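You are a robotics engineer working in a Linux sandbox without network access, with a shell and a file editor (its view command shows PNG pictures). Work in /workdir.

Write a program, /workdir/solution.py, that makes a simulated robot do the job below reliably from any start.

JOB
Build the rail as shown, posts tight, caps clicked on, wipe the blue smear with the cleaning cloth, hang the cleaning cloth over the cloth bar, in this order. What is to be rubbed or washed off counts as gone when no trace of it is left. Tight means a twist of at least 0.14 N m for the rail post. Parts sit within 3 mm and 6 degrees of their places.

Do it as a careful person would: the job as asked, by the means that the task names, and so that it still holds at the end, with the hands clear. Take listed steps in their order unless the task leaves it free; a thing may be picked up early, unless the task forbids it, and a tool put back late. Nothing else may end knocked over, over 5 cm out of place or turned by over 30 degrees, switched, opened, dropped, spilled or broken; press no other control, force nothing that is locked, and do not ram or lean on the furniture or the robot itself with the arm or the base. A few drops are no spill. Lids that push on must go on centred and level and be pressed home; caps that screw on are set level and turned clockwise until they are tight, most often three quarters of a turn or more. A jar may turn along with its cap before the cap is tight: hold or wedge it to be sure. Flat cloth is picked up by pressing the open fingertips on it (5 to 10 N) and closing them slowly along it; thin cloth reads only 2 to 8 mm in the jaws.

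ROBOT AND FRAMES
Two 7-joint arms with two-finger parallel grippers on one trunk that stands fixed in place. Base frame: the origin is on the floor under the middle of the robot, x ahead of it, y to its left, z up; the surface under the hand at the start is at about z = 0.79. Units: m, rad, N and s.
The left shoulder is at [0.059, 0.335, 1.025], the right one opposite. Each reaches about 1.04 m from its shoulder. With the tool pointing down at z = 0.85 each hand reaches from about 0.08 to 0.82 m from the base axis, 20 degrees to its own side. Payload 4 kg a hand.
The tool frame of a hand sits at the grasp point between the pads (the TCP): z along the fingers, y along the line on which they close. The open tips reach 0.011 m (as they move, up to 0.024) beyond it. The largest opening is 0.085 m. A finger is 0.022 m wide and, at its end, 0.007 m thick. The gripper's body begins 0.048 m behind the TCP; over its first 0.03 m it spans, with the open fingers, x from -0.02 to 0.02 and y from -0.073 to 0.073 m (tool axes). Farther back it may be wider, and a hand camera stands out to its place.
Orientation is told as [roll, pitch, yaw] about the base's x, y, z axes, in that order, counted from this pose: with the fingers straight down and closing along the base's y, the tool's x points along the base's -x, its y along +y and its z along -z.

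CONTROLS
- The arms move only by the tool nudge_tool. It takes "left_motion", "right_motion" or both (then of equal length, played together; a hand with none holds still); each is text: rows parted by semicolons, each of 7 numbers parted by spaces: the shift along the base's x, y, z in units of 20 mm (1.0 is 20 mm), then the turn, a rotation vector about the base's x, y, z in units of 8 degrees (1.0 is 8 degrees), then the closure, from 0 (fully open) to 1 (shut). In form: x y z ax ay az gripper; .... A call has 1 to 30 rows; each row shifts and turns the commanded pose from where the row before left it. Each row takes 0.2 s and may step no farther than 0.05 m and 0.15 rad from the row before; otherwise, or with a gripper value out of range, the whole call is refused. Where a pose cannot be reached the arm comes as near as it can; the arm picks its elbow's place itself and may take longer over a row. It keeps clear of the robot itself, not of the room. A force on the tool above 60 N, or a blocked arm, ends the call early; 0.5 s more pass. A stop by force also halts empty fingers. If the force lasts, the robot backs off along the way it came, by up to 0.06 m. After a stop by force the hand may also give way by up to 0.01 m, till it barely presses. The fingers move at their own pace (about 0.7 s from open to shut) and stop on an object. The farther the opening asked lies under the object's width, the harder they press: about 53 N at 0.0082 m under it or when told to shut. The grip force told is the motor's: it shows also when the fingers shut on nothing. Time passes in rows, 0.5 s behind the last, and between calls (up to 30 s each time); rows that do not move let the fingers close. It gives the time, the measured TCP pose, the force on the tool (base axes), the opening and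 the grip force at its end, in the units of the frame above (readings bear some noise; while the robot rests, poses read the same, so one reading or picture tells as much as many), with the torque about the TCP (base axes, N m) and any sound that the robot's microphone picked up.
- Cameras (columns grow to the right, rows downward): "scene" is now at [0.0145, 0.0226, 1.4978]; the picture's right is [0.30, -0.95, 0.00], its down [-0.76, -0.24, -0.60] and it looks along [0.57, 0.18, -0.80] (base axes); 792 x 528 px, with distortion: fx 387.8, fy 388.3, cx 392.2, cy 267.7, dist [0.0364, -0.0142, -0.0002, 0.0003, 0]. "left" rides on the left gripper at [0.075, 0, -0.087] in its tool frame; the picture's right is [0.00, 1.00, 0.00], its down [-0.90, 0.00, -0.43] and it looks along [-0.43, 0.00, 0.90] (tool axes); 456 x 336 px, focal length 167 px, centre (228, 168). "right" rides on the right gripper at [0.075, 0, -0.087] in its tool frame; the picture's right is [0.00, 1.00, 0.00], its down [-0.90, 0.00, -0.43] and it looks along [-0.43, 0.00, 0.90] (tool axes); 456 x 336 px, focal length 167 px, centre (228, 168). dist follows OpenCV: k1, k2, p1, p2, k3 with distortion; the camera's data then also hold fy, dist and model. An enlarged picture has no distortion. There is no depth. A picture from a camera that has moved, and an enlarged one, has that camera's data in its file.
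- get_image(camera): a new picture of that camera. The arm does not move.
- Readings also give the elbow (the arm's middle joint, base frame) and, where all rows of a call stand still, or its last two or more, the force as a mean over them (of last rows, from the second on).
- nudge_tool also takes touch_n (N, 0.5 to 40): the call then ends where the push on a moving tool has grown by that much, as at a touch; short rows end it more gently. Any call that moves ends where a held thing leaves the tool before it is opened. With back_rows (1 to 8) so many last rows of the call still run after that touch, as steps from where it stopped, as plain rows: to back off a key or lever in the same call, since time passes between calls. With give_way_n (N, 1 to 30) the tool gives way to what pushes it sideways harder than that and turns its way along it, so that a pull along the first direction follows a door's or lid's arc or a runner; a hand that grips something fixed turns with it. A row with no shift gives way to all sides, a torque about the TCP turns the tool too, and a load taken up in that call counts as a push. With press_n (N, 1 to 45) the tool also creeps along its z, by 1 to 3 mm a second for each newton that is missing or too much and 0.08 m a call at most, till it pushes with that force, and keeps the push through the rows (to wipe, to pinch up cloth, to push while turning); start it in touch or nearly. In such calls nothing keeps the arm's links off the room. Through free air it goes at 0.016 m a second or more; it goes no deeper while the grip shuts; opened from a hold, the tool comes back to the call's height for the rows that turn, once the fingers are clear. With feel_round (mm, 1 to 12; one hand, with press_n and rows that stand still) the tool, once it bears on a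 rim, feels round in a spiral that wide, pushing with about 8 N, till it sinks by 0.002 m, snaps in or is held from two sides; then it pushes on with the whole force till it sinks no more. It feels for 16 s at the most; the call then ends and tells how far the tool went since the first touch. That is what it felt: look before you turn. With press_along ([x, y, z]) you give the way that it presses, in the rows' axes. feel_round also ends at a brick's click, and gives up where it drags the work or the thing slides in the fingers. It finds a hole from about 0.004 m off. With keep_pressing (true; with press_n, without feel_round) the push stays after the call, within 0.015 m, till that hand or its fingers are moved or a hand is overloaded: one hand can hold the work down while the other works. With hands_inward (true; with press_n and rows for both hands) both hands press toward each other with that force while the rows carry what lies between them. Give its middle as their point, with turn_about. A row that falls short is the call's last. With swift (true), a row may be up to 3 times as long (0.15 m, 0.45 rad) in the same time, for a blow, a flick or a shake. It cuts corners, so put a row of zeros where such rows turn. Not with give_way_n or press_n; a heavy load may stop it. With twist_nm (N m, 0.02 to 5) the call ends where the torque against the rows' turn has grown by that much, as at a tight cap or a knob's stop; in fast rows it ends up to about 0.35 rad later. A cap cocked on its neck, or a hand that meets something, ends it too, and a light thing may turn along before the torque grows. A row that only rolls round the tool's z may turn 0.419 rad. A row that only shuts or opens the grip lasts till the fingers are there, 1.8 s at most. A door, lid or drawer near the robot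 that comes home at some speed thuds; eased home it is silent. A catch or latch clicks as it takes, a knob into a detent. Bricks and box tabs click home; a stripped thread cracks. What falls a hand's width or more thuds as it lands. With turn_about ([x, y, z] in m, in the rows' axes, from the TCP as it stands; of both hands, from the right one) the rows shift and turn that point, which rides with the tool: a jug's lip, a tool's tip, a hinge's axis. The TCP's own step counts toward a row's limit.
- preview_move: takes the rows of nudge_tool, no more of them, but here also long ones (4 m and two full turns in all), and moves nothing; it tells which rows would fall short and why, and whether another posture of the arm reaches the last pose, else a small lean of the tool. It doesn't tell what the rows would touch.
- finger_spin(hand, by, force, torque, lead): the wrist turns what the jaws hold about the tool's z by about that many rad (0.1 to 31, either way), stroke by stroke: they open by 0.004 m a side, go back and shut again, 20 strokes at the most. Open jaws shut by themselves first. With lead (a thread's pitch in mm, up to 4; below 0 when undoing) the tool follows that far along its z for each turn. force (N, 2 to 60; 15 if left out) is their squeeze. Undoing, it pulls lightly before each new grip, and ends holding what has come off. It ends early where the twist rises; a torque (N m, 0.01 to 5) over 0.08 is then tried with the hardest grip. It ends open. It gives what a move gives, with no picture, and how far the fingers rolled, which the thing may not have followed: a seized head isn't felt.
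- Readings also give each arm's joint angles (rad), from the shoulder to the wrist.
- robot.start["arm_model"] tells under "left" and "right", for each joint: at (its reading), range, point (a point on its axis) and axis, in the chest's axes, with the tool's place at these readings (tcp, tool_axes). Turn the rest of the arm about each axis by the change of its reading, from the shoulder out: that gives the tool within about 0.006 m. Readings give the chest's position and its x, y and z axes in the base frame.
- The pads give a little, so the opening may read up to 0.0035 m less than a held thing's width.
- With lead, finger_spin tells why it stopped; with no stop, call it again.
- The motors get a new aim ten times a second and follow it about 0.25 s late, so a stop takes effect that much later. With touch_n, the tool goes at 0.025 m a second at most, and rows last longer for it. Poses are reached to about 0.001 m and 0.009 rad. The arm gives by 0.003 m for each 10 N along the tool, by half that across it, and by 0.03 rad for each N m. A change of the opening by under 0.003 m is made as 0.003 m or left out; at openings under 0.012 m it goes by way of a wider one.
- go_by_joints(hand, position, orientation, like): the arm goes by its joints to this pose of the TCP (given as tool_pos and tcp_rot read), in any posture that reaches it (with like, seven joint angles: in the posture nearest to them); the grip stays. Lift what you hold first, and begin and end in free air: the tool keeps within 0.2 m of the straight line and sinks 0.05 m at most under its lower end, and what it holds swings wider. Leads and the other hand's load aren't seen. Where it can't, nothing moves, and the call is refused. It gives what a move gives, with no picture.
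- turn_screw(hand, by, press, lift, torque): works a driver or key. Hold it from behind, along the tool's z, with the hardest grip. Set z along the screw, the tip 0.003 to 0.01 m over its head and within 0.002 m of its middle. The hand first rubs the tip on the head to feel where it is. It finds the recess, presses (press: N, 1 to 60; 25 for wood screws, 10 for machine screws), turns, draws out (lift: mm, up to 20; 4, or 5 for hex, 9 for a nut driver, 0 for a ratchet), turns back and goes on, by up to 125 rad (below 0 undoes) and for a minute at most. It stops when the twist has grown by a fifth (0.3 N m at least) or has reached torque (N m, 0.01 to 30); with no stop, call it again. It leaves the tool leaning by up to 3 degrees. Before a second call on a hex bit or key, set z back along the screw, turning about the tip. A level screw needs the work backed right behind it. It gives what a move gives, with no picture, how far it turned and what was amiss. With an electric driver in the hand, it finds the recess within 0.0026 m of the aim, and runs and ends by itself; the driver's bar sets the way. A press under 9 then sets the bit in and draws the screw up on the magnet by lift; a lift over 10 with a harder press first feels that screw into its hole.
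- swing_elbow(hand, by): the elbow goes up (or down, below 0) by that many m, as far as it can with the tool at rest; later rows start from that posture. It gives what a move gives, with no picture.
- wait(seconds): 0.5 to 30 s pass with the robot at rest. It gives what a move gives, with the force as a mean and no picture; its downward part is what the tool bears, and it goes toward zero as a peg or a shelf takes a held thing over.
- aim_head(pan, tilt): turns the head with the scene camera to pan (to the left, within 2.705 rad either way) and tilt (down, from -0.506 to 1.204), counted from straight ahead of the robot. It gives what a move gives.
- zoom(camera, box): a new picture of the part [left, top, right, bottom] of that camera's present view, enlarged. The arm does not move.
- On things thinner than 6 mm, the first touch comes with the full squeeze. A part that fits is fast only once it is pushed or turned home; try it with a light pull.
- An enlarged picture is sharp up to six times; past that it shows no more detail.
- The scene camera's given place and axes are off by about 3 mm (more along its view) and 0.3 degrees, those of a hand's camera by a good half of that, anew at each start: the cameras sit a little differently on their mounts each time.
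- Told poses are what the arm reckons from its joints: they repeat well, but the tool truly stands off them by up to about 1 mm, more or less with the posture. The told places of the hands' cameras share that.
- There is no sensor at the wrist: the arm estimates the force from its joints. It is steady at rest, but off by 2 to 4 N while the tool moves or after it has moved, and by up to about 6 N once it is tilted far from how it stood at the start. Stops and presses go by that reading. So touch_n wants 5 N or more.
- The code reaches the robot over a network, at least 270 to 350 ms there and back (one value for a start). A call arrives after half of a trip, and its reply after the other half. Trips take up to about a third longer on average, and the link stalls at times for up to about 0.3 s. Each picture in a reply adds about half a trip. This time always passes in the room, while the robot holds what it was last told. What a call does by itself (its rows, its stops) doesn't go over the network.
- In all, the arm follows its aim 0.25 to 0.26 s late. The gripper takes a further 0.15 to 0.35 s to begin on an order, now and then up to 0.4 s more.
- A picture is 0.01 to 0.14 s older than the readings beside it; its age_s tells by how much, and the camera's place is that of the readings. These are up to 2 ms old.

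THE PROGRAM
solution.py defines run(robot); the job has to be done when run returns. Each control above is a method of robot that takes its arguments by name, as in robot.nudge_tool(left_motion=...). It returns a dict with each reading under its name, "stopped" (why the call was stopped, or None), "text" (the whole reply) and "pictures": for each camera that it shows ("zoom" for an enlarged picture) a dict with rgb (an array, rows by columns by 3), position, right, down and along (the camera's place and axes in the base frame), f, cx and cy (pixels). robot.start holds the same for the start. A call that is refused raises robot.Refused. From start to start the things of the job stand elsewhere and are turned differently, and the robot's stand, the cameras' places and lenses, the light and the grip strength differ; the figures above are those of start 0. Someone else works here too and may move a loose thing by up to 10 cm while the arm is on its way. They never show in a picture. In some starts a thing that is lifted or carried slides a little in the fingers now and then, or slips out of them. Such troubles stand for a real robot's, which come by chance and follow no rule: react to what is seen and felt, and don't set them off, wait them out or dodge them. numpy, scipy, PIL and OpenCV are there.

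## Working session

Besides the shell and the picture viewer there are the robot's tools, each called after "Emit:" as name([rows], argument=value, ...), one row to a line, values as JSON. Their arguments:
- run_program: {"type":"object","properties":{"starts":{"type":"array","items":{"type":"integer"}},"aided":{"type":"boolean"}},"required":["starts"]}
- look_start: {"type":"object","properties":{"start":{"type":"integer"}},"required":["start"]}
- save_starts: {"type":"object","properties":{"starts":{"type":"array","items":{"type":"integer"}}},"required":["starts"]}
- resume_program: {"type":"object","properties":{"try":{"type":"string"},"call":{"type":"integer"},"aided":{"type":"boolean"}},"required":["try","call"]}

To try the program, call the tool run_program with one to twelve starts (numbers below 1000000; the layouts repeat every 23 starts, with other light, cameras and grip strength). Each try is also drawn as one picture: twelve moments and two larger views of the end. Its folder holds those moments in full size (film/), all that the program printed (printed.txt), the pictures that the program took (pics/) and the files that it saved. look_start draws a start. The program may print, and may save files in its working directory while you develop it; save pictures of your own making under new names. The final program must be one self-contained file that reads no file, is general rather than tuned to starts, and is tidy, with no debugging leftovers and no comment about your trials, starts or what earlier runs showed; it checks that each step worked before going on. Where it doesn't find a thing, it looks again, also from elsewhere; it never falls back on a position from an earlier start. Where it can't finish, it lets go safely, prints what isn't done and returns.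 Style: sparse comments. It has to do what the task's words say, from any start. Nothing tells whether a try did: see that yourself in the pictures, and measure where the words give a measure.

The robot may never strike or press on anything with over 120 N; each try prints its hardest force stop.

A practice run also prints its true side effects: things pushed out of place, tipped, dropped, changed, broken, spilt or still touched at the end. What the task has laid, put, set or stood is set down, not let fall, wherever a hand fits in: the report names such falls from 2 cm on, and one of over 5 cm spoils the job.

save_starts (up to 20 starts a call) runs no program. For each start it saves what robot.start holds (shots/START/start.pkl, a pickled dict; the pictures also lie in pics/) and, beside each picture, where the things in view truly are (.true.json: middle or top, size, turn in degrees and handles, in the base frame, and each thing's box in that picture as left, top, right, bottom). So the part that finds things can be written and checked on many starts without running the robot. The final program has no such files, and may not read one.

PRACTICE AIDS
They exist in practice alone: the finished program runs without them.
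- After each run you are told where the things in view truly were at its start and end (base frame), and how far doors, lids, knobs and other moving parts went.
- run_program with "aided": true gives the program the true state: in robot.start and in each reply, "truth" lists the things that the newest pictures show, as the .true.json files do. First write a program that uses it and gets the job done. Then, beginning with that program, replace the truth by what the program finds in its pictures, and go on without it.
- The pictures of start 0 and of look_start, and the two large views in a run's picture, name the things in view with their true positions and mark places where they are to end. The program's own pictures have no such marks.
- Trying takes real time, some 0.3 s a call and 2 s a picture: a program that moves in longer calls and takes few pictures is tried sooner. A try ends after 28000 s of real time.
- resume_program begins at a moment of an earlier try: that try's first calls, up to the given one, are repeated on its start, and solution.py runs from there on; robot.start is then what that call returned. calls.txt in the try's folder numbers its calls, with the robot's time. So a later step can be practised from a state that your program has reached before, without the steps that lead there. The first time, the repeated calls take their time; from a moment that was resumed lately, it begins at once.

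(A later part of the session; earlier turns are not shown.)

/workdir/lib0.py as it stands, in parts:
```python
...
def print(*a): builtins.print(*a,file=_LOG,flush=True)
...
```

View /tmp/m.png

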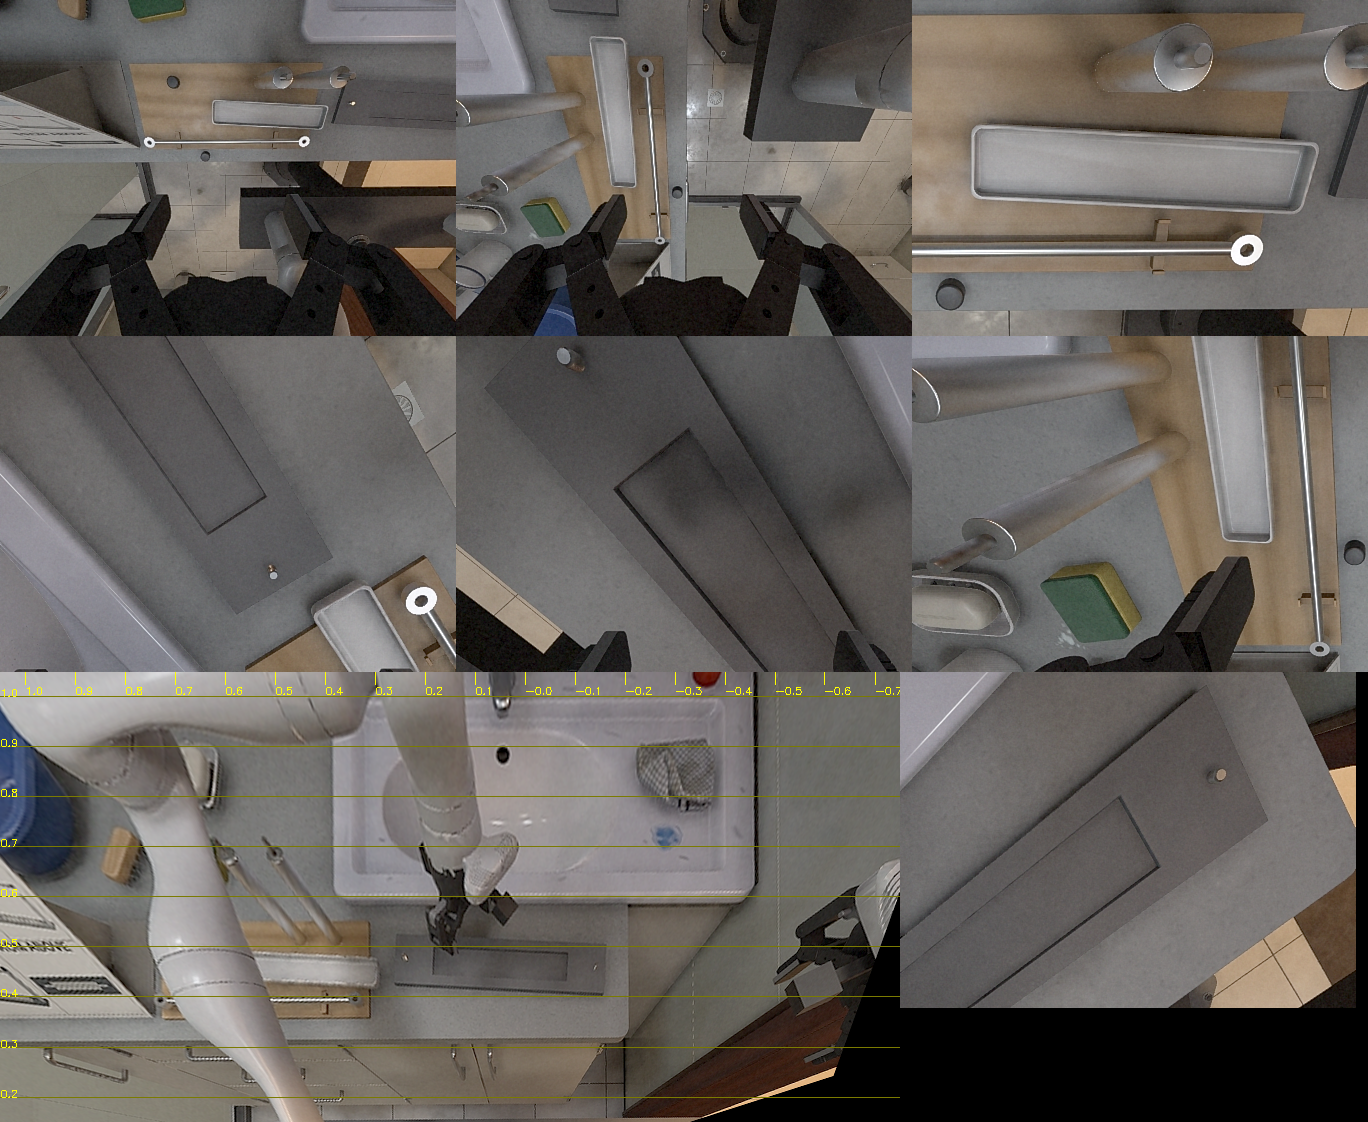

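```bash
cd /workdir; mkdir -p src; cat > src/1_geometry.py <<'E'
"""Build the cloth rail, wipe the blue smear and hang the cloth over the bar."""
import itertools

import cv2
import numpy as np
from scipy import fft, ndimage
from scipy.spatial.transform import Rotation

X, Y, Z = np.eye(3)
TOOL_DOWN = np.diag([-1.0, 1.0, -1.0])

COUNTER = 0.79
BOARD_THICK, FOOT_THICK, RECESS_FLOOR = 0.008, 0.014, 0.008
STUD_X, STUD_TOP, THREAD_LENGTH, THREAD_PITCH = 0.186, 0.028, 0.005, 1.25
POST_RADIUS, POST_BODY, POST_LENGTH = 0.0125, 0.18, 0.203
EYE_HEIGHT, CAP_RADIUS, CAP_HEIGHT = 0.012, 0.0125, 0.017
TRAY_WIDTH, TRAY_HEIGHT = 0.054, 0.018
BASIN_RIM, BASIN_DECK = 0.82, 0.794


# ---------------------------------------------------------------- geometry

def unit(v):
    return v / np.maximum(np.linalg.norm(v, axis=-1, keepdims=True), 1e-12)


def turn(vector):
    return Rotation.from_rotvec(vector).as_matrix()


def rotvec(matrix):
    return Rotation.from_matrix(matrix).as_rotvec()


def frame(position=(0, 0, 0), axes=np.eye(3)):
    pose = np.eye(4)
    pose[:3, :3], pose[:3, 3] = axes, position
    return pose


def inverse(pose):
    return frame(-pose[:3, :3].T @ pose[:3, 3], pose[:3, :3].T)


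def apply(pose, points):
    return np.asarray(points) @ pose[:3, :3].T + pose[:3, 3]


def shifted(pose, by):
    return frame(pose[:3, 3] + by, pose[:3, :3])


def at_height(point, z):
    return np.array([point[0], point[1], z])


def apart(a, b):
    """Level distance between two points."""
    return float(np.hypot(a[0] - b[0], a[1] - b[1]))


def heading(v):
    return float(np.arctan2(v[1], v[0]))


def level(angle):
    return np.array([np.cos(angle), np.sin(angle), 0.0])


def angle_between(a, b):
    return float(np.arctan2(np.linalg.norm(np.cross(a, b)), a @ b))


def swing(a, b):
    """Rotation vector of the shortest turn from a to b."""
    return unit(np.cross(a, b)) * angle_between(a, b)


def wrap(angle):
    return (angle + np.pi) % (2 * np.pi) - np.pi


def circle(radius, z=0.0, x=0.0, count=48):
    a = np.arange(count) * 2 * np.pi / count
    return np.column_stack([x + radius * np.cos(a), radius * np.sin(a), np.full(count, z)])


def rectangle(length, width, z, corner=0.0):
    points = []
    for k, (sx, sy) in enumerate([(1, 1), (-1, 1), (-1, -1), (1, -1)]):
        centre = np.array([sx * (length / 2 - corner), sy * (width / 2 - corner), z])
        points += [centre + corner * level((k + s) * np.pi / 2) for s in np.linspace(0, 1, 6 if corner else 1)]
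    return np.array(points)


class Solid:
    """A box, or a cylinder about its own z."""

    def __init__(self, pose, half, is_round=False):
        self.pose, self.half, self.is_round = pose, np.asarray(half, float), is_round

    def moved(self, pose):
        return Solid(pose @ self.pose, self.half, self.is_round)

    def local(self, points):
        return (points - self.pose[:3, 3]) @ self.pose[:3, :3]

    def distance(self, points):
        q = np.abs(self.local(points))
        if self.is_round:
            q[..., 0], q[..., 1] = np.hypot(q[..., 0], q[..., 1]), 0
        q -= self.half
        outside = np.maximum(q, 0)
        inside = np.minimum(np.maximum(np.maximum(q[..., 0], q[..., 1]), q[..., 2]), 0)
        return np.sqrt(np.einsum("...i,...i", outside, outside)) + inside

    def hides(self, eye, points, grow=0.0):
        origin, half = self.local(eye), self.half + grow
        ray = self.local(points) - origin + 1e-12
        a, b = (-half - origin) / ray, (half - origin) / ray
        enter, leave = np.minimum(a, b).max(-1), np.maximum(a, b).min(-1)
        if self.is_round:
            square = ray[..., 0] ** 2 + ray[..., 1] ** 2
            middle = -(ray[..., :2] @ origin[:2]) / square
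            root = np.sqrt(np.maximum(middle ** 2 - (origin[:2] @ origin[:2] - half[0] ** 2) / square, 0))
            enter, leave = np.maximum(enter, middle - root), np.minimum(leave, middle + root)
        return (enter < leave) & (leave > 0) & (enter < 1)

    def corners(self):
        if self.is_round:
            return apply(self.pose, np.vstack([circle(self.half[0], s * self.half[2]) for s in (-1, 1)]))
        return apply(self.pose, np.array(list(itertools.product((-1, 1), repeat=3))) * self.half)

    def surface(self, spacing):
        axes = [np.linspace(-h, h, int(2 * h / spacing) + 2) for h in self.half]
        if self.is_round:
            count = max(6, int(2 * np.pi * self.half[0] / spacing))
            return apply(self.pose, np.vstack([circle(self.half[0], z, count=count) for z in axes[2]]))
        grid = np.stack(np.meshgrid(*axes), -1).reshape(-1, 3)
        return apply(self.pose, grid[(np.abs(grid) > self.half - 1e-9).any(1)])


def box(x, y, z):
    low, high = np.array([x, y, z], float).T
    return Solid(frame((low + high) / 2), np.abs(high - low) / 2)


def slab(length, width, low, high):
    return box((-length / 2, length / 2), (-width / 2, width / 2), (low, high))


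def rod(a, b, radius):
    a, b = np.asarray(a, float), np.asarray(b, float)
    return Solid(frame((a + b) / 2, turn(swing(Z, unit(b - a)))), (radius, radius, np.linalg.norm(b - a) / 2), True)


class Shape:
    """A thing's solids, the convex pieces that make its outline, and rims as (loop, side it is seen from)."""

    def __init__(self, name, solids, rims=(), hulls=None):
        self.name, self.solids, self.rims = name, solids, rims
        self.hulls = [s.corners() for s in solids] if hulls is None else hulls
        self.corners = np.vstack([s.corners() for s in solids])

    def at(self, pose):
        return [s.moved(pose) for s in self.solids]


STUDS = (-STUD_X, STUD_X)
FOOT = Shape("rail foot",
             [slab(0.412, 0.096, 0, FOOT_THICK)] + [rod((x, 0, FOOT_THICK), (x, 0, STUD_TOP), 0.004) for x in STUDS],
             [(rectangle(0.412, 0.096, FOOT_THICK), 1), (rectangle(0.264, 0.058, FOOT_THICK), 1)])
TRAY = Shape("drip tray", [slab(0.26, TRAY_WIDTH, 0, TRAY_HEIGHT)],
             [(rectangle(0.26, TRAY_WIDTH, TRAY_HEIGHT, 0.008), 1), (rectangle(0.255, 0.049, TRAY_HEIGHT, 0.006), 1)],
             [np.vstack([rectangle(0.26, TRAY_WIDTH, z, 0.008) for z in (0, TRAY_HEIGHT)])])
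POST = Shape("rail post", [rod(0 * Z, POST_BODY * Z, POST_RADIUS), rod(POST_BODY * Z, POST_LENGTH * Z, 0.0035)],
             [(circle(POST_RADIUS, POST_BODY), 1), (circle(0.0035, POST_LENGTH), 1)])
BAR = Shape("cloth bar",
            [rod(-0.176 * X, 0.176 * X, 0.006)] + [rod((x, 0, -0.006), (x, 0, 0.006), 0.0115) for x in STUDS],
            [(circle(r, side * 0.006, x), side) for r in (0.0115, 0.005) for side in (-1, 1) for x in STUDS])
CAP = Shape("end cap", [rod(-CAP_HEIGHT / 2 * Z, CAP_HEIGHT / 2 * Z, CAP_RADIUS)],
            [(circle(r, -CAP_HEIGHT / 2), -1) for r in (CAP_RADIUS, 0.0053)],
            [np.vstack([circle(CAP_RADIUS, -CAP_HEIGHT / 2)]
                       + [circle(0.01 + 0.0025 * np.cos(a), 0.006 + 0.0025 * np.sin(a))
                          for a in np.linspace(0, np.pi / 2, 4)])])
BOARD = Shape("parts board", [slab(0.41, 0.19, 0, BOARD_THICK)], [(rectangle(0.41, 0.19, BOARD_THICK), 1)])


def tip_reach(opening):
    """How far the fingertips stand beyond the TCP."""
    return float(np.sqrt(0.0571 ** 2 - (opening / 2 - 0.006) ** 2)) - 0.0331


def finger_solids(opening):
    tip, inner = tip_reach(opening), opening / 2
    return [box((-0.011, 0.011), (s * inner, s * (inner + thick)), (tip - 0.038, tip - back))
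            for s in (-1, 1) for thick, back in ((0.007, 0), (0.014, 0.008))]


def hand_solids(opening):
    tip, inner = tip_reach(opening), opening / 2
    links = [box((-0.018, 0.018), (s * inner / 2, s * outer), (-0.095, front)) for s in (-1, 1)
             for outer, front in ((inner + 0.033, tip - 0.04), (0.05 + inner / 2, -0.05))]
    return links + [box((-0.02, 0.02), (-0.04, 0.04), (-0.1, -0.048)), rod(-0.095 * Z, -0.26 * Z, 0.039),
                    box((-0.056, -0.03), (-0.022, 0.022), (-0.118, -0.08)),
                    box((0.03, 0.078), (-0.047, 0.047), (-0.165, -0.14)), rod(-0.255 * Z, -0.36 * Z, 0.065)]


CAMERA_BLOCK = box((0.05, 0.098), (-0.014, 0.014), (-0.12, -0.078))
E
cat > src/2_vision.py <<'E'


# ---------------------------------------------------------------- pictures and model fitting

class View:
    """An undistorted picture with its camera, and the parts of the robot that may block it."""

    def __init__(self, picture, correction, blockers):
        self.rgb, self.blockers, self.correction = picture["rgb"], blockers, correction
        axes = np.column_stack([picture[k] for k in ("right", "down", "along")])
        self.told = frame(picture["position"], turn(rotvec(axes)))
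        self.f = np.array([picture["f"], picture.get("fy", picture["f"])])
        self.centre = np.array([picture["cx"], picture["cy"]]) - 0.5
        self.tone = cv2.GaussianBlur(np.sqrt(self.rgb.astype(np.float32) + 4), (0, 0), 0.9)

    @property
    def pose(self):
        return self.told @ self.correction

    @property
    def eye(self):
        return self.pose[:3, 3]

    def project(self, points):
        local = apply(inverse(self.pose), points)
        return self.centre + self.f * local[..., :2] / np.maximum(local[..., 2:], 1e-3)

    def shows(self, points, blockers=()):
        uv = self.project(points)
        seen = ((uv > 2) & (uv < np.array(self.rgb.shape[1::-1]) - 3)).all(-1)
        for solids, grow in ((self.blockers, 0.003), (blockers, 0.0)):
            for solid in solids:
                seen[seen] = ~solid.hides(self.eye, points[seen], grow)
        return seen

    def read(self, image, points):
        return lookup(image, self.project(points))


def lookup(image, uv):
    return cv2.remap(image, uv.astype(np.float32), None, cv2.INTER_LINEAR, borderMode=cv2.BORDER_REPLICATE)


def outline(shape, pose, view, blockers=(), spacing=5.0):
    """Points on the edges of a shape that the view should show, and their normals in the picture."""
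    loops = [apply(pose, loop) for loop, side in shape.rims
             if side * (view.eye - apply(pose, loop[0])) @ pose[:3, 2] > 0]
    for cloud in shape.hulls:
        cloud = apply(pose, cloud)
        loops.append(cloud[cv2.convexHull(view.project(cloud).astype(np.float32), returnPoints=False)[:, 0]])
    points, normals = [], []
    for loop in loops:
        loop = np.vstack([loop, loop[:1]])
        steps = np.diff(view.project(loop), axis=0)
        run = np.concatenate([[0], np.cumsum(np.minimum(np.linalg.norm(steps, axis=1), 1500))])
        at = np.arange(spacing / 2, run[-1], spacing)
        points.append(np.column_stack([np.interp(at, run, loop[:, k]) for k in range(3)]))
        normals.append(unit(steps[np.searchsorted(run, at) - 1])[:, ::-1] * (1, -1))
    points, normals = np.vstack(points), np.vstack(normals)
    seen = view.shows(points, blockers)
    for solid in shape.at(pose):
        seen &= ~solid.hides(view.eye, points, -0.0004)
    return points[seen], normals[seen]


class Edges:
    """The picture's edges that lie within reach of a shape's outline; offsets are metres at the shape."""

    def __init__(self, shape, pose, view, reach, blockers=()):
        self.points, normals = outline(shape, pose, view, blockers)
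        self.local = apply(inverse(view.pose), self.points)
        self.pixel = self.local[:, 2] / view.f[0]
        self.slope = np.column_stack([normals, -(normals * self.local[:, :2]).sum(1) / self.local[:, 2]])
        self.gradient = self.slope @ view.pose[:3, :3].T
        self.offsets = self.strength = np.zeros((0, 6))
        if not len(self.points):
            return
        half = int(np.clip(reach / np.median(self.pixel), 6, 70))
        across = np.arange(-half - 2, half + 3)
        uv = view.project(self.points)[:, None] + across[:, None] * normals[:, None]
        along = normals[:, None, ::-1] * (1, -1)
        profile = sum(lookup(view.tone, uv + k * along) for k in (-2.5, -1.25, 0, 1.25, 2.5))
        step = np.linalg.norm(profile[:, 2:] - profile[:, :-2], axis=2)
        before, peak, after = step[:, :-2], step[:, 1:-1], step[:, 2:]
        floor = 3.5 * np.percentile(step, 30) + 0.15
        strength = np.where((peak > before) & (peak >= after), peak ** 2 / (peak ** 2 + floor ** 2), 0)
        strength *= np.sqrt(peak / (ndimage.maximum_filter1d(peak, 9, axis=1) + 1e-6))
        place = across[2:-2] + 0.5 * (before - after) / np.minimum(before - 2 * peak + after, -1e-6)
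        best = np.argsort(-strength, axis=1)[:, :6]
        self.strength = np.take_along_axis(strength, best, 1)
        self.offsets = np.clip(np.take_along_axis(place, best, 1), -99, 99) * self.pixel[:, None]

    def jacobian(self, about):
        """Change of the offsets with a shift and turn of the shape in the given frame."""
        axes = about[:3, :3]
        return np.hstack([self.gradient @ axes, np.cross(self.points - about[:3, 3], self.gradient) @ axes])


def solve(jacobian, edges, spread, so_far, explore):
    """The change of the unknowns that lays most of the outline on edges, and the share that then lies on them."""
    offsets = np.vstack([e.offsets for e in edges]).astype(np.float32)
    strength = np.vstack([e.strength for e in edges]).astype(np.float32)
    fine = np.maximum(1.1 * np.concatenate([e.pixel for e in edges]), 0.0004)[:, None].astype(np.float32)
    change = np.zeros(len(spread))
    if explore:
        rng = np.random.default_rng(0)
        some = rng.permutation(len(offsets))[:240]
        root = np.diag(spread * explore)
        for width in (3.0, 2.5, 2.0, 2.0, 1.5, 1.5):
            trials = change + rng.standard_normal((400, len(spread))) @ root.T
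            trials[0] = change
            moved = (trials @ jacobian[some].T).astype(np.float32)
            miss = (offsets[some].T[:, None] - moved) / (width * fine[some, 0])
            score = (strength[some].T[:, None] / (1 + miss * miss)).max(0).mean(1)
            score -= 0.002 * (((trials + so_far) / spread) ** 2).sum(1)
            elite = trials[np.argsort(-score)[:25]]
            change = elite[:3].mean(0)
            root = np.linalg.cholesky((elite - change).T @ (elite - change) / 25 + np.diag((0.02 * spread) ** 2))
    for width in (2.0, 1.5, 1.2, 1.0, 1.0, 1.0):
        miss = offsets - (jacobian @ change)[:, None]
        match = strength * np.exp(-0.5 * (miss / (width * fine)) ** 2)
        best = match.argmax(1)[:, None]
        weight = match.max(1) / (3 * fine[:, 0]) ** 2
        pull = jacobian.T @ (weight * np.take_along_axis(miss, best, 1)[:, 0]) - (change + so_far) / spread ** 2
        change = change + np.linalg.solve(jacobian.T * weight @ jacobian + np.diag(spread ** -2.0), pull)
    return change, float(match.max(1).mean())


def fit(shape, pose, views, spread, about=None, blockers=(), rounds=(1.0, 0.3, 0)):
    """Refine a pose on the views' edges. spread: its doubt in x, y, z and about them, in the frame `about`."""
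    about = frame(apply(pose, shape.solids[0].pose[:3, 3])) if about is None else about
    spread, so_far, quality = np.maximum(spread, 1e-5), np.zeros(6), 0.0
    size = np.linalg.norm(apply(pose, shape.corners) - about[:3, 3], axis=1).max()
    for explore in rounds:
        reach = 0.002 + 2 * explore * np.hypot(spread[:3].max(), size * spread[3:].max())
        edges = [Edges(shape, pose, view, reach, blockers) for view in views]
        if sum(len(e.points) for e in edges) < 15:
            return pose, 0.0
        change, quality = solve(np.vstack([e.jacobian(about) for e in edges]), edges, spread, so_far, explore)
        moved = about @ frame(change[:3], turn(change[3:]))
        pose, about = moved @ inverse(about) @ pose, frame(moved[:3, 3], about[:3, :3])
        so_far += change
    return pose, quality


def fit_camera(things, views, spread, loose):
    """Correct the camera that took the views, in place; with loose, the things' places are fitted along."""
    poses = [pose for _, pose in things]
    spread = np.concatenate([spread] + [np.array([0.004, 0.004, 0.02]) * (1 if loose else 0.03)] * len(things))
    so_far, quality = np.zeros(len(spread)), 0.0
    for explore in (1.0, 0.4, 0, 0):
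        edges, rows = [], []
        for view, k in itertools.product(views, range(len(things))):
            others = [s for j, (shape, _) in enumerate(things) if j != k for s in shape.at(poses[j])]
            found = Edges(things[k][0], poses[k], view, 0.003 + 4 * explore * spread[0], others)
            row = np.zeros((len(found.points), len(spread)))
            row[:, :3], row[:, 3:6] = -found.slope, -np.cross(found.local, found.slope)
            row[:, 6 + 3 * k:9 + 3 * k] = found.jacobian(frame(poses[k][:3, 3]))[:, [0, 1, 5]]
            edges.append(found)
            rows.append(row)
        change, quality = solve(np.vstack(rows), edges, spread, so_far, explore)
        views[0].correction[:] = views[0].correction @ frame(change[:3], turn(change[3:6]))
        poses = [frame(pose[:3, 3] + (dx, dy, 0), turn(angle * Z) @ pose[:3, :3])
                 for pose, (dx, dy, angle) in zip(poses, change[6:].reshape(-1, 3))]
        so_far += change
    return poses, quality


def robot_solids(state, side):
    """One arm and hand as solids, from the readings."""
    tool, opening = tool_pose(state, side), state[side + "_width"]
    elbow, wrist = np.array(state[side + "_elbow"]), apply(tool, -WRIST * Z)
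    hand = [s.moved(tool) for s in finger_solids(opening) + hand_solids(opening)]
    upper = unit(elbow - SHOULDER[side])
    return hand + [rod(SHOULDER[side] - 0.3 * Z, SHOULDER[side] + 0.05 * Z, 0.06),
                   rod(SHOULDER[side], elbow + 0.05 * upper, 0.07), rod(elbow, wrist, 0.055)]


def tool_pose(state, side):
    axes = Rotation.from_euler("xyz", state[side + "_tcp_rot"]).as_matrix() @ TOOL_DOWN
    return frame(state[side + "_tool_pos"], axes)
E
python3 - <<'E'
s=open('/workdir/src/1_geometry.py').read()
s=s.replace("COUNTER = 0.79\n",'''SHOULDER = {"left": np.array([0.059, 0.335, 1.025]), "right": np.array([0.059, -0.335, 1.025])}
UPPER_ARM, FOREARM, WRIST = 0.4208, 0.3143, 0.3095

COUNTER = 0.79
''')
open('/workdir/src/1_geometry.py','w').write(s)
E
cat > off.py <<'E'
import pickle,glob,time
for f in sorted(glob.glob('/workdir/src/[1-9]*.py')): exec(compile(open(f).read(),f,'exec'))
np.set_printoptions(precision=4,suppress=True,linewidth=170)
def load(s):
    D,st=pickle.load(open(f'/workdir/runs/014_start{s}/data.pkl','rb'))
    cor={'left':np.eye(4),'scene':np.eye(4)}; V={}
    for tag,cam,q,state in D: V.setdefault(tag,[]).append(View(q,cor[cam],robot_solids(state,'left')+robot_solids(state,'right')))
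    T={}
    for t in st['truth']:
        if 'yaw' in t:
            c=np.array(t['centre'])
            if t['name'] not in('cloth bar','end cap'): c[2]=t['foot_top_z'][0]
            T.setdefault(t['name'],[]).append(frame(c,turn(np.radians(t['yaw'])*Z)))
    return V,T,cor
def draw(view,items,k=1):
    im=cv2.resize((255*(view.rgb/255)**0.7).astype('u1'),None,fx=k,fy=k,interpolation=cv2.INTER_CUBIC)
    for shape,pose in items:
        for u,v in (view.project(outline(shape,pose,view)[0])+0.5)*k: cv2.circle(im,(int(u),int(v)),0 if k==1 else 1,(255,0,0),-1)
    return im
def save(ims,cols,f='/tmp/m.png'):
    H=max(i.shape[0] for i in ims);W=max(i.shape[1] for i in ims); M=np.zeros((H*((len(ims)-1)//cols+1),W*cols,3),'u1')
    for k,i in enumerate(ims): M[k//cols*H:k//cols*H+i.shape[0],k%cols*W:k%cols*W+i.shape[1]]=i if i.ndim==3 else i[...,None]
    cv2.imwrite(f,M[...,::-1])
def ps(p): return f"{np.round(p[:3,3]*1000,1)} yaw {np.degrees(heading(p[:3,0])):.2f} tilt {np.degrees(angle_between(p[:3,2],Z)):.1f}"
E
cat > t1.py <<'E'
from off import *
for s in (1,4,11,14,18):
    V,T,cor=load(s); t=time.time()
    things=[(FOOT,T['rail foot'][0])]
    P,q=fit_camera(things,V['cal'],np.array([.002]*3+[.004]*3),True)
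    print(s,'cal',round(q,2),cor['left'][:3,3]*1000,rotvec(cor['left'][:3,:3])*1000,ps(P[0]),'true',ps(things[0][1]),round(time.time()-t,1))
    for i in range(0,12,2):
        p,q=fit(FOOT,P[0],V['cal'][i:i+2],[.002,.002,0,0,0,.01]); print('     ',(p[:2,3]-P[0][:2,3])*1000,round(1000*(heading(p[:3,0])-heading(P[0][:3,0])),1),round(q,2),end='')
    print()
    for shape,vs,sp in((TRAY,V['tray']+V['survey3'],[.003,.003,.002,.02,.02,.02]),(BAR,V['survey2']+V['survey3'],[.003,.003,.002,.05,.02,.02]),(BOARD,V['survey2']+V['survey3'],[.003,.003,.002,0,0,.02]),(POST,V['post'],[.003,.003,.002,.02,.02,0])):
        for p0 in T[shape.name]:
            t=time.time();p,q=fit(shape,p0,vs,sp); print('  ',shape.name,ps(p),'err',np.round((p-p0)[:3,3]*1000,1),round(q,2),round(time.time()-t,2))
E
python3 t1.py; python3 -c "
import pickle
for i in range(23):
    s=pickle.load(open(f'shots/{i}/start.pkl','rb'))
    if abs(s['left_joint angles'][0])>0.9 or abs(s['right_joint angles'][0])>0.9 or s['left_joint angles'][6]<2 or s['right_joint angles'][6]<2: print(i,s['left_joint angles'],s['right_joint angles'])"
```

```text
1 cal 0.74 [0.174  0.4282 2.9611] [-2.2333  0.5402  2.856 ] [400.8 -63.5 790. ] yaw 93.47 tilt 0.0 true [402. -63. 790.] yaw 94.00 tilt 0.0 0.3
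      [-0.0374 -0.2772] -0.6 0.67      [-0.1597  0.2623] 0.3 0.8      [-0.0551  0.3532] -0.1 0.84      [ 0.1186 -0.0656] 0.5 0.88      [ 0.0072 -0.1276] 1.3 0.71      [ 0.1197 -0.6983] 0.1 0.64
   drip tray [384.8 408.8 796.5] yaw -88.79 tilt 0.9 err [-0.2  0.8 -1.5] 0.58 0.1
   cloth bar [325.  407.5 813.1] yaw -89.62 tilt 0.9 err [ 4.   0.5 -0.9] 0.45 0.09
   parts board [390.8 408.9 789. ] yaw -88.84 tilt 0.0 err [-0.2 -0.1 -1. ] 0.63 0.1
   rail post [450.3 340.  797.3] yaw -89.00 tilt 0.3 err [-0.7 -0.  -0.7] 0.54 0.11
   rail post [451.9 270.1 797.4] yaw -89.00 tilt 0.2 err [-0.1  0.1 -0.6] 0.54 0.11
4 cal 0.7 [-0.1218 -1.0417 -1.6051] [1.9264 1.9925 1.0788] [454.1  47.7 790. ] yaw 86.91 tilt 0.0 true [455.  46. 790.] yaw 87.00 tilt 0.0 0.3
      [-0.406 -0.191] -0.8 0.64      [-0.1609 -0.0138] 0.6 0.86      [-0.276   0.5232] 0.3 0.88      [ 0.3991 -0.4559] 1.4 0.84      [ 0.1005 -0.0171] 0.3 0.69      [ 0.3271 -0.1931] -0.4 0.66
   drip tray [439.9 413.7 796.9] yaw 87.01 tilt 0.7 err [-1.1  0.7 -1.1] 0.62 0.1
   cloth bar [382.9 510.7 813.2] yaw -90.80 tilt 0.7 err [ 2.9  0.7 -0.8] 0.48 0.09
   parts board [448.5 510.9 789.3] yaw -89.90 tilt 0.0 err [-1.5  0.9 -0.7] 0.65 0.1
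   rail post [506.8 440.8 797.3] yaw -90.00 tilt 0.3 err [-1.2  0.8 -0.7] 0.56 0.11
   rail post [507.2 371.  797.4] yaw -90.00 tilt 0.2 err [-0.8  1.  -0.6] 0.57 0.11
11 cal 0.74 [ 0.8392 -0.6397  3.584 ] [ 0.719  -0.5656  0.9649] [ 409.9 -156.7  790. ] yaw -78.92 tilt 0.0 true [ 410. -157.  790.] yaw -79.00 tilt 0.0 0.3
      [-0.0319  0.0613] -0.7 0.63      [-0.0258  0.1524] 0.5 0.76      [-0.0023 -0.0203] -0.8 0.84      [-0.054   0.1747] -0.0 0.83      [-0.0775 -0.214 ] 1.3 0.71      [ 0.1367 -0.5777] 0.4 0.72
   drip tray [381.  314.4 797.1] yaw -90.65 tilt 1.0 err [-0.   0.4 -0.9] 0.58 0.1
   cloth bar [321.1 315.1 813.2] yaw -91.49 tilt 0.9 err [ 4.1  0.1 -0.8] 0.46 0.09
   parts board [387.1 314.3 789.5] yaw -90.65 tilt 0.0 err [ 0.1  0.3 -0.5] 0.64 0.1
   rail post [444.4 243.1 797.8] yaw -91.00 tilt 0.2 err [ 0.4  0.1 -0.2] 0.55 0.11
   rail post [443.8 173.7 798.1] yaw -91.00 tilt 0.1 err [-0.2  0.7  0.1] 0.57 0.11
14 cal 0.75 [-1.5248  0.0856  3.7173] [-0.3939 -3.7112  1.1191] [ 332.2 -128.7  790. ] yaw -101.97 tilt 0.0 true [ 333. -128.  790.] yaw -102.00 tilt 0.0 0.3
      [-0.075  -0.0953] 0.2 0.66      [-0.0922 -0.1235] -0.3 0.82      [-0.0647  0.1476] -0.4 0.86      [ 0.0781 -0.1372] 0.1 0.87      [0.0859 0.0673] -0.0 0.75      [0.0745 0.0207] 1.7 0.62
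   drip tray [331.7 359.4 797. ] yaw -88.69 tilt 0.9 err [-1.3 -0.6 -1. ] 0.58 0.1
   cloth bar [272.1 358.8 813.1] yaw -89.52 tilt 1.3 err [ 3.1 -0.2 -0.9] 0.47 0.09
   parts board [337.8 359.5 789.4] yaw -88.79 tilt 0.0 err [-1.2 -0.5 -0.6] 0.64 0.1
   rail post [397.1 291.3 797.8] yaw -89.00 tilt 0.2 err [-0.9 -0.7 -0.2] 0.48 0.11
   rail post [399.3 221.5 798.6] yaw -89.00 tilt 0.2 err [-0.7 -0.5  0.6] 0.56 0.11
18 cal 0.77 [-0.9558 -0.297   1.3459] [ 2.0087 -1.8435 -0.7021] [452.7 -54.2 790. ] yaw 90.94 tilt 0.0 true [454. -54. 790.] yaw 91.00 tilt 0.0 0.3
      [-0.1609 -0.3116] -0.6 0.69      [-0.227   0.1438] 0.8 0.85      [-0.1308  0.5392] -0.3 0.9      [ 0.2367 -0.2257] 0.9 0.89      [ 0.0936 -0.0509] 1.6 0.73      [ 0.161  -0.2223] -0.1 0.73
   drip tray [442.5 409.4 797.2] yaw -90.11 tilt 0.7 err [-1.5 -0.6 -0.8] 0.53 0.09
   cloth bar [380.9 409.5 814.1] yaw -90.10 tilt 0.1 err [ 0.9 -0.5  0.1] 0.4 0.09
   parts board [448.5 409.4 789.6] yaw -90.06 tilt 0.0 err [-1.5 -0.6 -0.4] 0.65 0.09
   rail post [506.7 339.  797.8] yaw -90.00 tilt 0.4 err [-1.3 -1.  -0.2] 0.56 0.1
   rail post [506.7 269.4 798. ] yaw -90.00 tilt 0.3 err [-1.3 -0.6  0. ] 0.54 0.11
2 [0.367, 0.421, -0.333, 1.351, 0.136, 1.393, 2.445] [-0.906, 0.463, -1.456, 1.431, 0.461, 1.646, 2.641]
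4 [2.384, -0.784, 1.361, 1.484, 0.782, 1.78, 2.238] [0.077, 0.382, -0.628, 1.442, 0.225, 1.389, 2.433]
11 [0.36, 0.407, -0.33, 1.332, 0.129, 1.422, 2.459] [0.503, 0.358, 1.026, 1.55, -0.309, 1.407, -2.595]
17 [-0.913, 0.099, -0.033, 1.733, 0.003, 1.309, -2.262] [0.187, 0.342, -0.48, 1.258, 0.155, 1.578, 2.499]
```

```bash
cd /workdir && ls && cat src/1_geometry.py
```

```text
exp.py
lg
lib0.py
mont.py
off.py
pics
runs
shots
solution.py
src
start0
t1.py
tr.py
"""Build the cloth rail, wipe the blue smear and hang the cloth over the bar."""
import itertools

import cv2
import numpy as np
from scipy import fft, ndimage
from scipy.spatial.transform import Rotation

X, Y, Z = np.eye(3)
TOOL_DOWN = np.diag([-1.0, 1.0, -1.0])

SHOULDER = {"left": np.array([0.059, 0.335, 1.025]), "right": np.array([0.059, -0.335, 1.025])}
UPPER_ARM, FOREARM, WRIST = 0.4208, 0.3143, 0.3095

COUNTER = 0.79
BOARD_THICK, FOOT_THICK, RECESS_FLOOR = 0.008, 0.014, 0.008
STUD_X, STUD_TOP, THREAD_LENGTH, THREAD_PITCH = 0.186, 0.028, 0.005, 1.25
POST_RADIUS, POST_BODY, POST_LENGTH = 0.0125, 0.18, 0.203
EYE_HEIGHT, CAP_RADIUS, CAP_HEIGHT = 0.012, 0.0125, 0.017
TRAY_WIDTH, TRAY_HEIGHT = 0.054, 0.018
BASIN_RIM, BASIN_DECK = 0.82, 0.794


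# ---------------------------------------------------------------- geometry

def unit(v):
    return v / np.maximum(np.linalg.norm(v, axis=-1, keepdims=True), 1e-12)


def turn(vector):
    return Rotation.from_rotvec(vector).as_matrix()


def rotvec(matrix):
    return Rotation.from_matrix(matrix).as_rotvec()


def frame(position=(0, 0, 0), axes=np.eye(3)):
    pose = np.eye(4)
    pose[:3, :3], pose[:3, 3] = axes, position
    return pose


def inverse(pose):
    return frame(-pose[:3, :3].T @ pose[:3, 3], pose[:3, :3].T)


def apply(pose, points):
    return np.asarray(points) @ pose[:3, :3].T + pose[:3, 3]


def shifted(pose, by):
    return frame(pose[:3, 3] + by, pose[:3, :3])


def at_height(point, z):
    return np.array([point[0], point[1], z])


def apart(a, b):
    """Level distance between two points."""
    return float(np.hypot(a[0] - b[0], a[1] - b[1]))


def heading(v):
    return float(np.arctan2(v[1], v[0]))


def level(angle):
    return np.array([np.cos(angle), np.sin(angle), 0.0])


def angle_between(a, b):
    return float(np.arctan2(np.linalg.norm(np.cross(a, b)), a @ b))


def swing(a, b):
    """Rotation vector of the shortest turn from a to b."""
    return unit(np.cross(a, b)) * angle_between(a, b)


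def wrap(angle):
    return (angle + np.pi) % (2 * np.pi) - np.pi


def circle(radius, z=0.0, x=0.0, count=48):
    a = np.arange(count) * 2 * np.pi / count
    return np.column_stack([x + radius * np.cos(a), radius * np.sin(a), np.full(count, z)])


def rectangle(length, width, z, corner=0.0):
    points = []
    for k, (sx, sy) in enumerate([(1, 1), (-1, 1), (-1, -1), (1, -1)]):
        centre = np.array([sx * (length / 2 - corner), sy * (width / 2 - corner), z])
        points += [centre + corner * level((k + s) * np.pi / 2) for s in np.linspace(0, 1, 6 if corner else 1)]
    return np.array(points)


class Solid:
    """A box, or a cylinder about its own z."""

    def __init__(self, pose, half, is_round=False):
        self.pose, self.half, self.is_round = pose, np.asarray(half, float), is_round

    def moved(self, pose):
        return Solid(pose @ self.pose, self.half, self.is_round)

    def local(self, points):
        return (points - self.pose[:3, 3]) @ self.pose[:3, :3]

    def distance(self, points):
        q = np.abs(self.local(points))
        if self.is_round:
            q[..., 0], q[..., 1] = np.hypot(q[..., 0], q[..., 1]), 0
        q -= self.half
        outside = np.maximum(q, 0)
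        inside = np.minimum(np.maximum(np.maximum(q[..., 0], q[..., 1]), q[..., 2]), 0)
        return np.sqrt(np.einsum("...i,...i", outside, outside)) + inside

    def hides(self, eye, points, grow=0.0):
        origin, half = self.local(eye), self.half + grow
        ray = self.local(points) - origin + 1e-12
        a, b = (-half - origin) / ray, (half - origin) / ray
        enter, leave = np.minimum(a, b).max(-1), np.maximum(a, b).min(-1)
        if self.is_round:
            square = ray[..., 0] ** 2 + ray[..., 1] ** 2
            middle = -(ray[..., :2] @ origin[:2]) / square
            root = np.sqrt(np.maximum(middle ** 2 - (origin[:2] @ origin[:2] - half[0] ** 2) / square, 0))
            enter, leave = np.maximum(enter, middle - root), np.minimum(leave, middle + root)
        return (enter < leave) & (leave > 0) & (enter < 1)

    def corners(self):
        if self.is_round:
            return apply(self.pose, np.vstack([circle(self.half[0], s * self.half[2]) for s in (-1, 1)]))
        return apply(self.pose, np.array(list(itertools.product((-1, 1), repeat=3))) * self.half)

    def surface(self, spacing):
        axes = [np.linspace(-h, h, int(2 * h / spacing) + 2) for h in self.half]
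        if self.is_round:
            count = max(6, int(2 * np.pi * self.half[0] / spacing))
            return apply(self.pose, np.vstack([circle(self.half[0], z, count=count) for z in axes[2]]))
        grid = np.stack(np.meshgrid(*axes), -1).reshape(-1, 3)
        return apply(self.pose, grid[(np.abs(grid) > self.half - 1e-9).any(1)])


def box(x, y, z):
    low, high = np.array([x, y, z], float).T
    return Solid(frame((low + high) / 2), np.abs(high - low) / 2)


def slab(length, width, low, high):
    return box((-length / 2, length / 2), (-width / 2, width / 2), (low, high))


def rod(a, b, radius):
    a, b = np.asarray(a, float), np.asarray(b, float)
    return Solid(frame((a + b) / 2, turn(swing(Z, unit(b - a)))), (radius, radius, np.linalg.norm(b - a) / 2), True)


class Shape:
    """A thing's solids, the convex pieces that make its outline, and rims as (loop, side it is seen from)."""

    def __init__(self, name, solids, rims=(), hulls=None):
        self.name, self.solids, self.rims = name, solids, rims
        self.hulls = [s.corners() for s in solids] if hulls is None else hulls
        self.corners = np.vstack([s.corners() for s in solids])

    def at(self, pose):
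        return [s.moved(pose) for s in self.solids]


STUDS = (-STUD_X, STUD_X)
FOOT = Shape("rail foot",
             [slab(0.412, 0.096, 0, FOOT_THICK)] + [rod((x, 0, FOOT_THICK), (x, 0, STUD_TOP), 0.004) for x in STUDS],
             [(rectangle(0.412, 0.096, FOOT_THICK), 1), (rectangle(0.264, 0.058, FOOT_THICK), 1)])
TRAY = Shape("drip tray", [slab(0.26, TRAY_WIDTH, 0, TRAY_HEIGHT)],
             [(rectangle(0.26, TRAY_WIDTH, TRAY_HEIGHT, 0.008), 1), (rectangle(0.255, 0.049, TRAY_HEIGHT, 0.006), 1)],
             [np.vstack([rectangle(0.26, TRAY_WIDTH, z, 0.008) for z in (0, TRAY_HEIGHT)])])
POST = Shape("rail post", [rod(0 * Z, POST_BODY * Z, POST_RADIUS), rod(POST_BODY * Z, POST_LENGTH * Z, 0.0035)],
             [(circle(POST_RADIUS, POST_BODY), 1), (circle(0.0035, POST_LENGTH), 1)])
BAR = Shape("cloth bar",
            [rod(-0.176 * X, 0.176 * X, 0.006)] + [rod((x, 0, -0.006), (x, 0, 0.006), 0.0115) for x in STUDS],
            [(circle(r, side * 0.006, x), side) for r in (0.0115, 0.005) for side in (-1, 1) for x in STUDS])
CAP = Shape("end cap", [rod(-CAP_HEIGHT / 2 * Z, CAP_HEIGHT / 2 * Z, CAP_RADIUS)],
            [(circle(r, -CAP_HEIGHT / 2), -1) for r in (CAP_RADIUS, 0.0053)],
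            [np.vstack([circle(CAP_RADIUS, -CAP_HEIGHT / 2)]
                       + [circle(0.01 + 0.0025 * np.cos(a), 0.006 + 0.0025 * np.sin(a))
                          for a in np.linspace(0, np.pi / 2, 4)])])
BOARD = Shape("parts board", [slab(0.41, 0.19, 0, BOARD_THICK)], [(rectangle(0.41, 0.19, BOARD_THICK), 1)])


def tip_reach(opening):
    """How far the fingertips stand beyond the TCP."""
    return float(np.sqrt(0.0571 ** 2 - (opening / 2 - 0.006) ** 2)) - 0.0331


def finger_solids(opening):
    tip, inner = tip_reach(opening), opening / 2
    return [box((-0.011, 0.011), (s * inner, s * (inner + thick)), (tip - 0.038, tip - back))
            for s in (-1, 1) for thick, back in ((0.007, 0), (0.014, 0.008))]


def hand_solids(opening):
    tip, inner = tip_reach(opening), opening / 2
    links = [box((-0.018, 0.018), (s * inner / 2, s * outer), (-0.095, front)) for s in (-1, 1)
             for outer, front in ((inner + 0.033, tip - 0.04), (0.05 + inner / 2, -0.05))]
    return links + [box((-0.02, 0.02), (-0.04, 0.04), (-0.1, -0.048)), rod(-0.095 * Z, -0.26 * Z, 0.039),
                    box((-0.056, -0.03), (-0.022, 0.022), (-0.118, -0.08)),
                    box((0.03, 0.078), (-0.047, 0.047), (-0.165, -0.14)), rod(-0.255 * Z, -0.36 * Z, 0.065)]


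CAMERA_BLOCK = box((0.05, 0.098), (-0.014, 0.014), (-0.12, -0.078))
```

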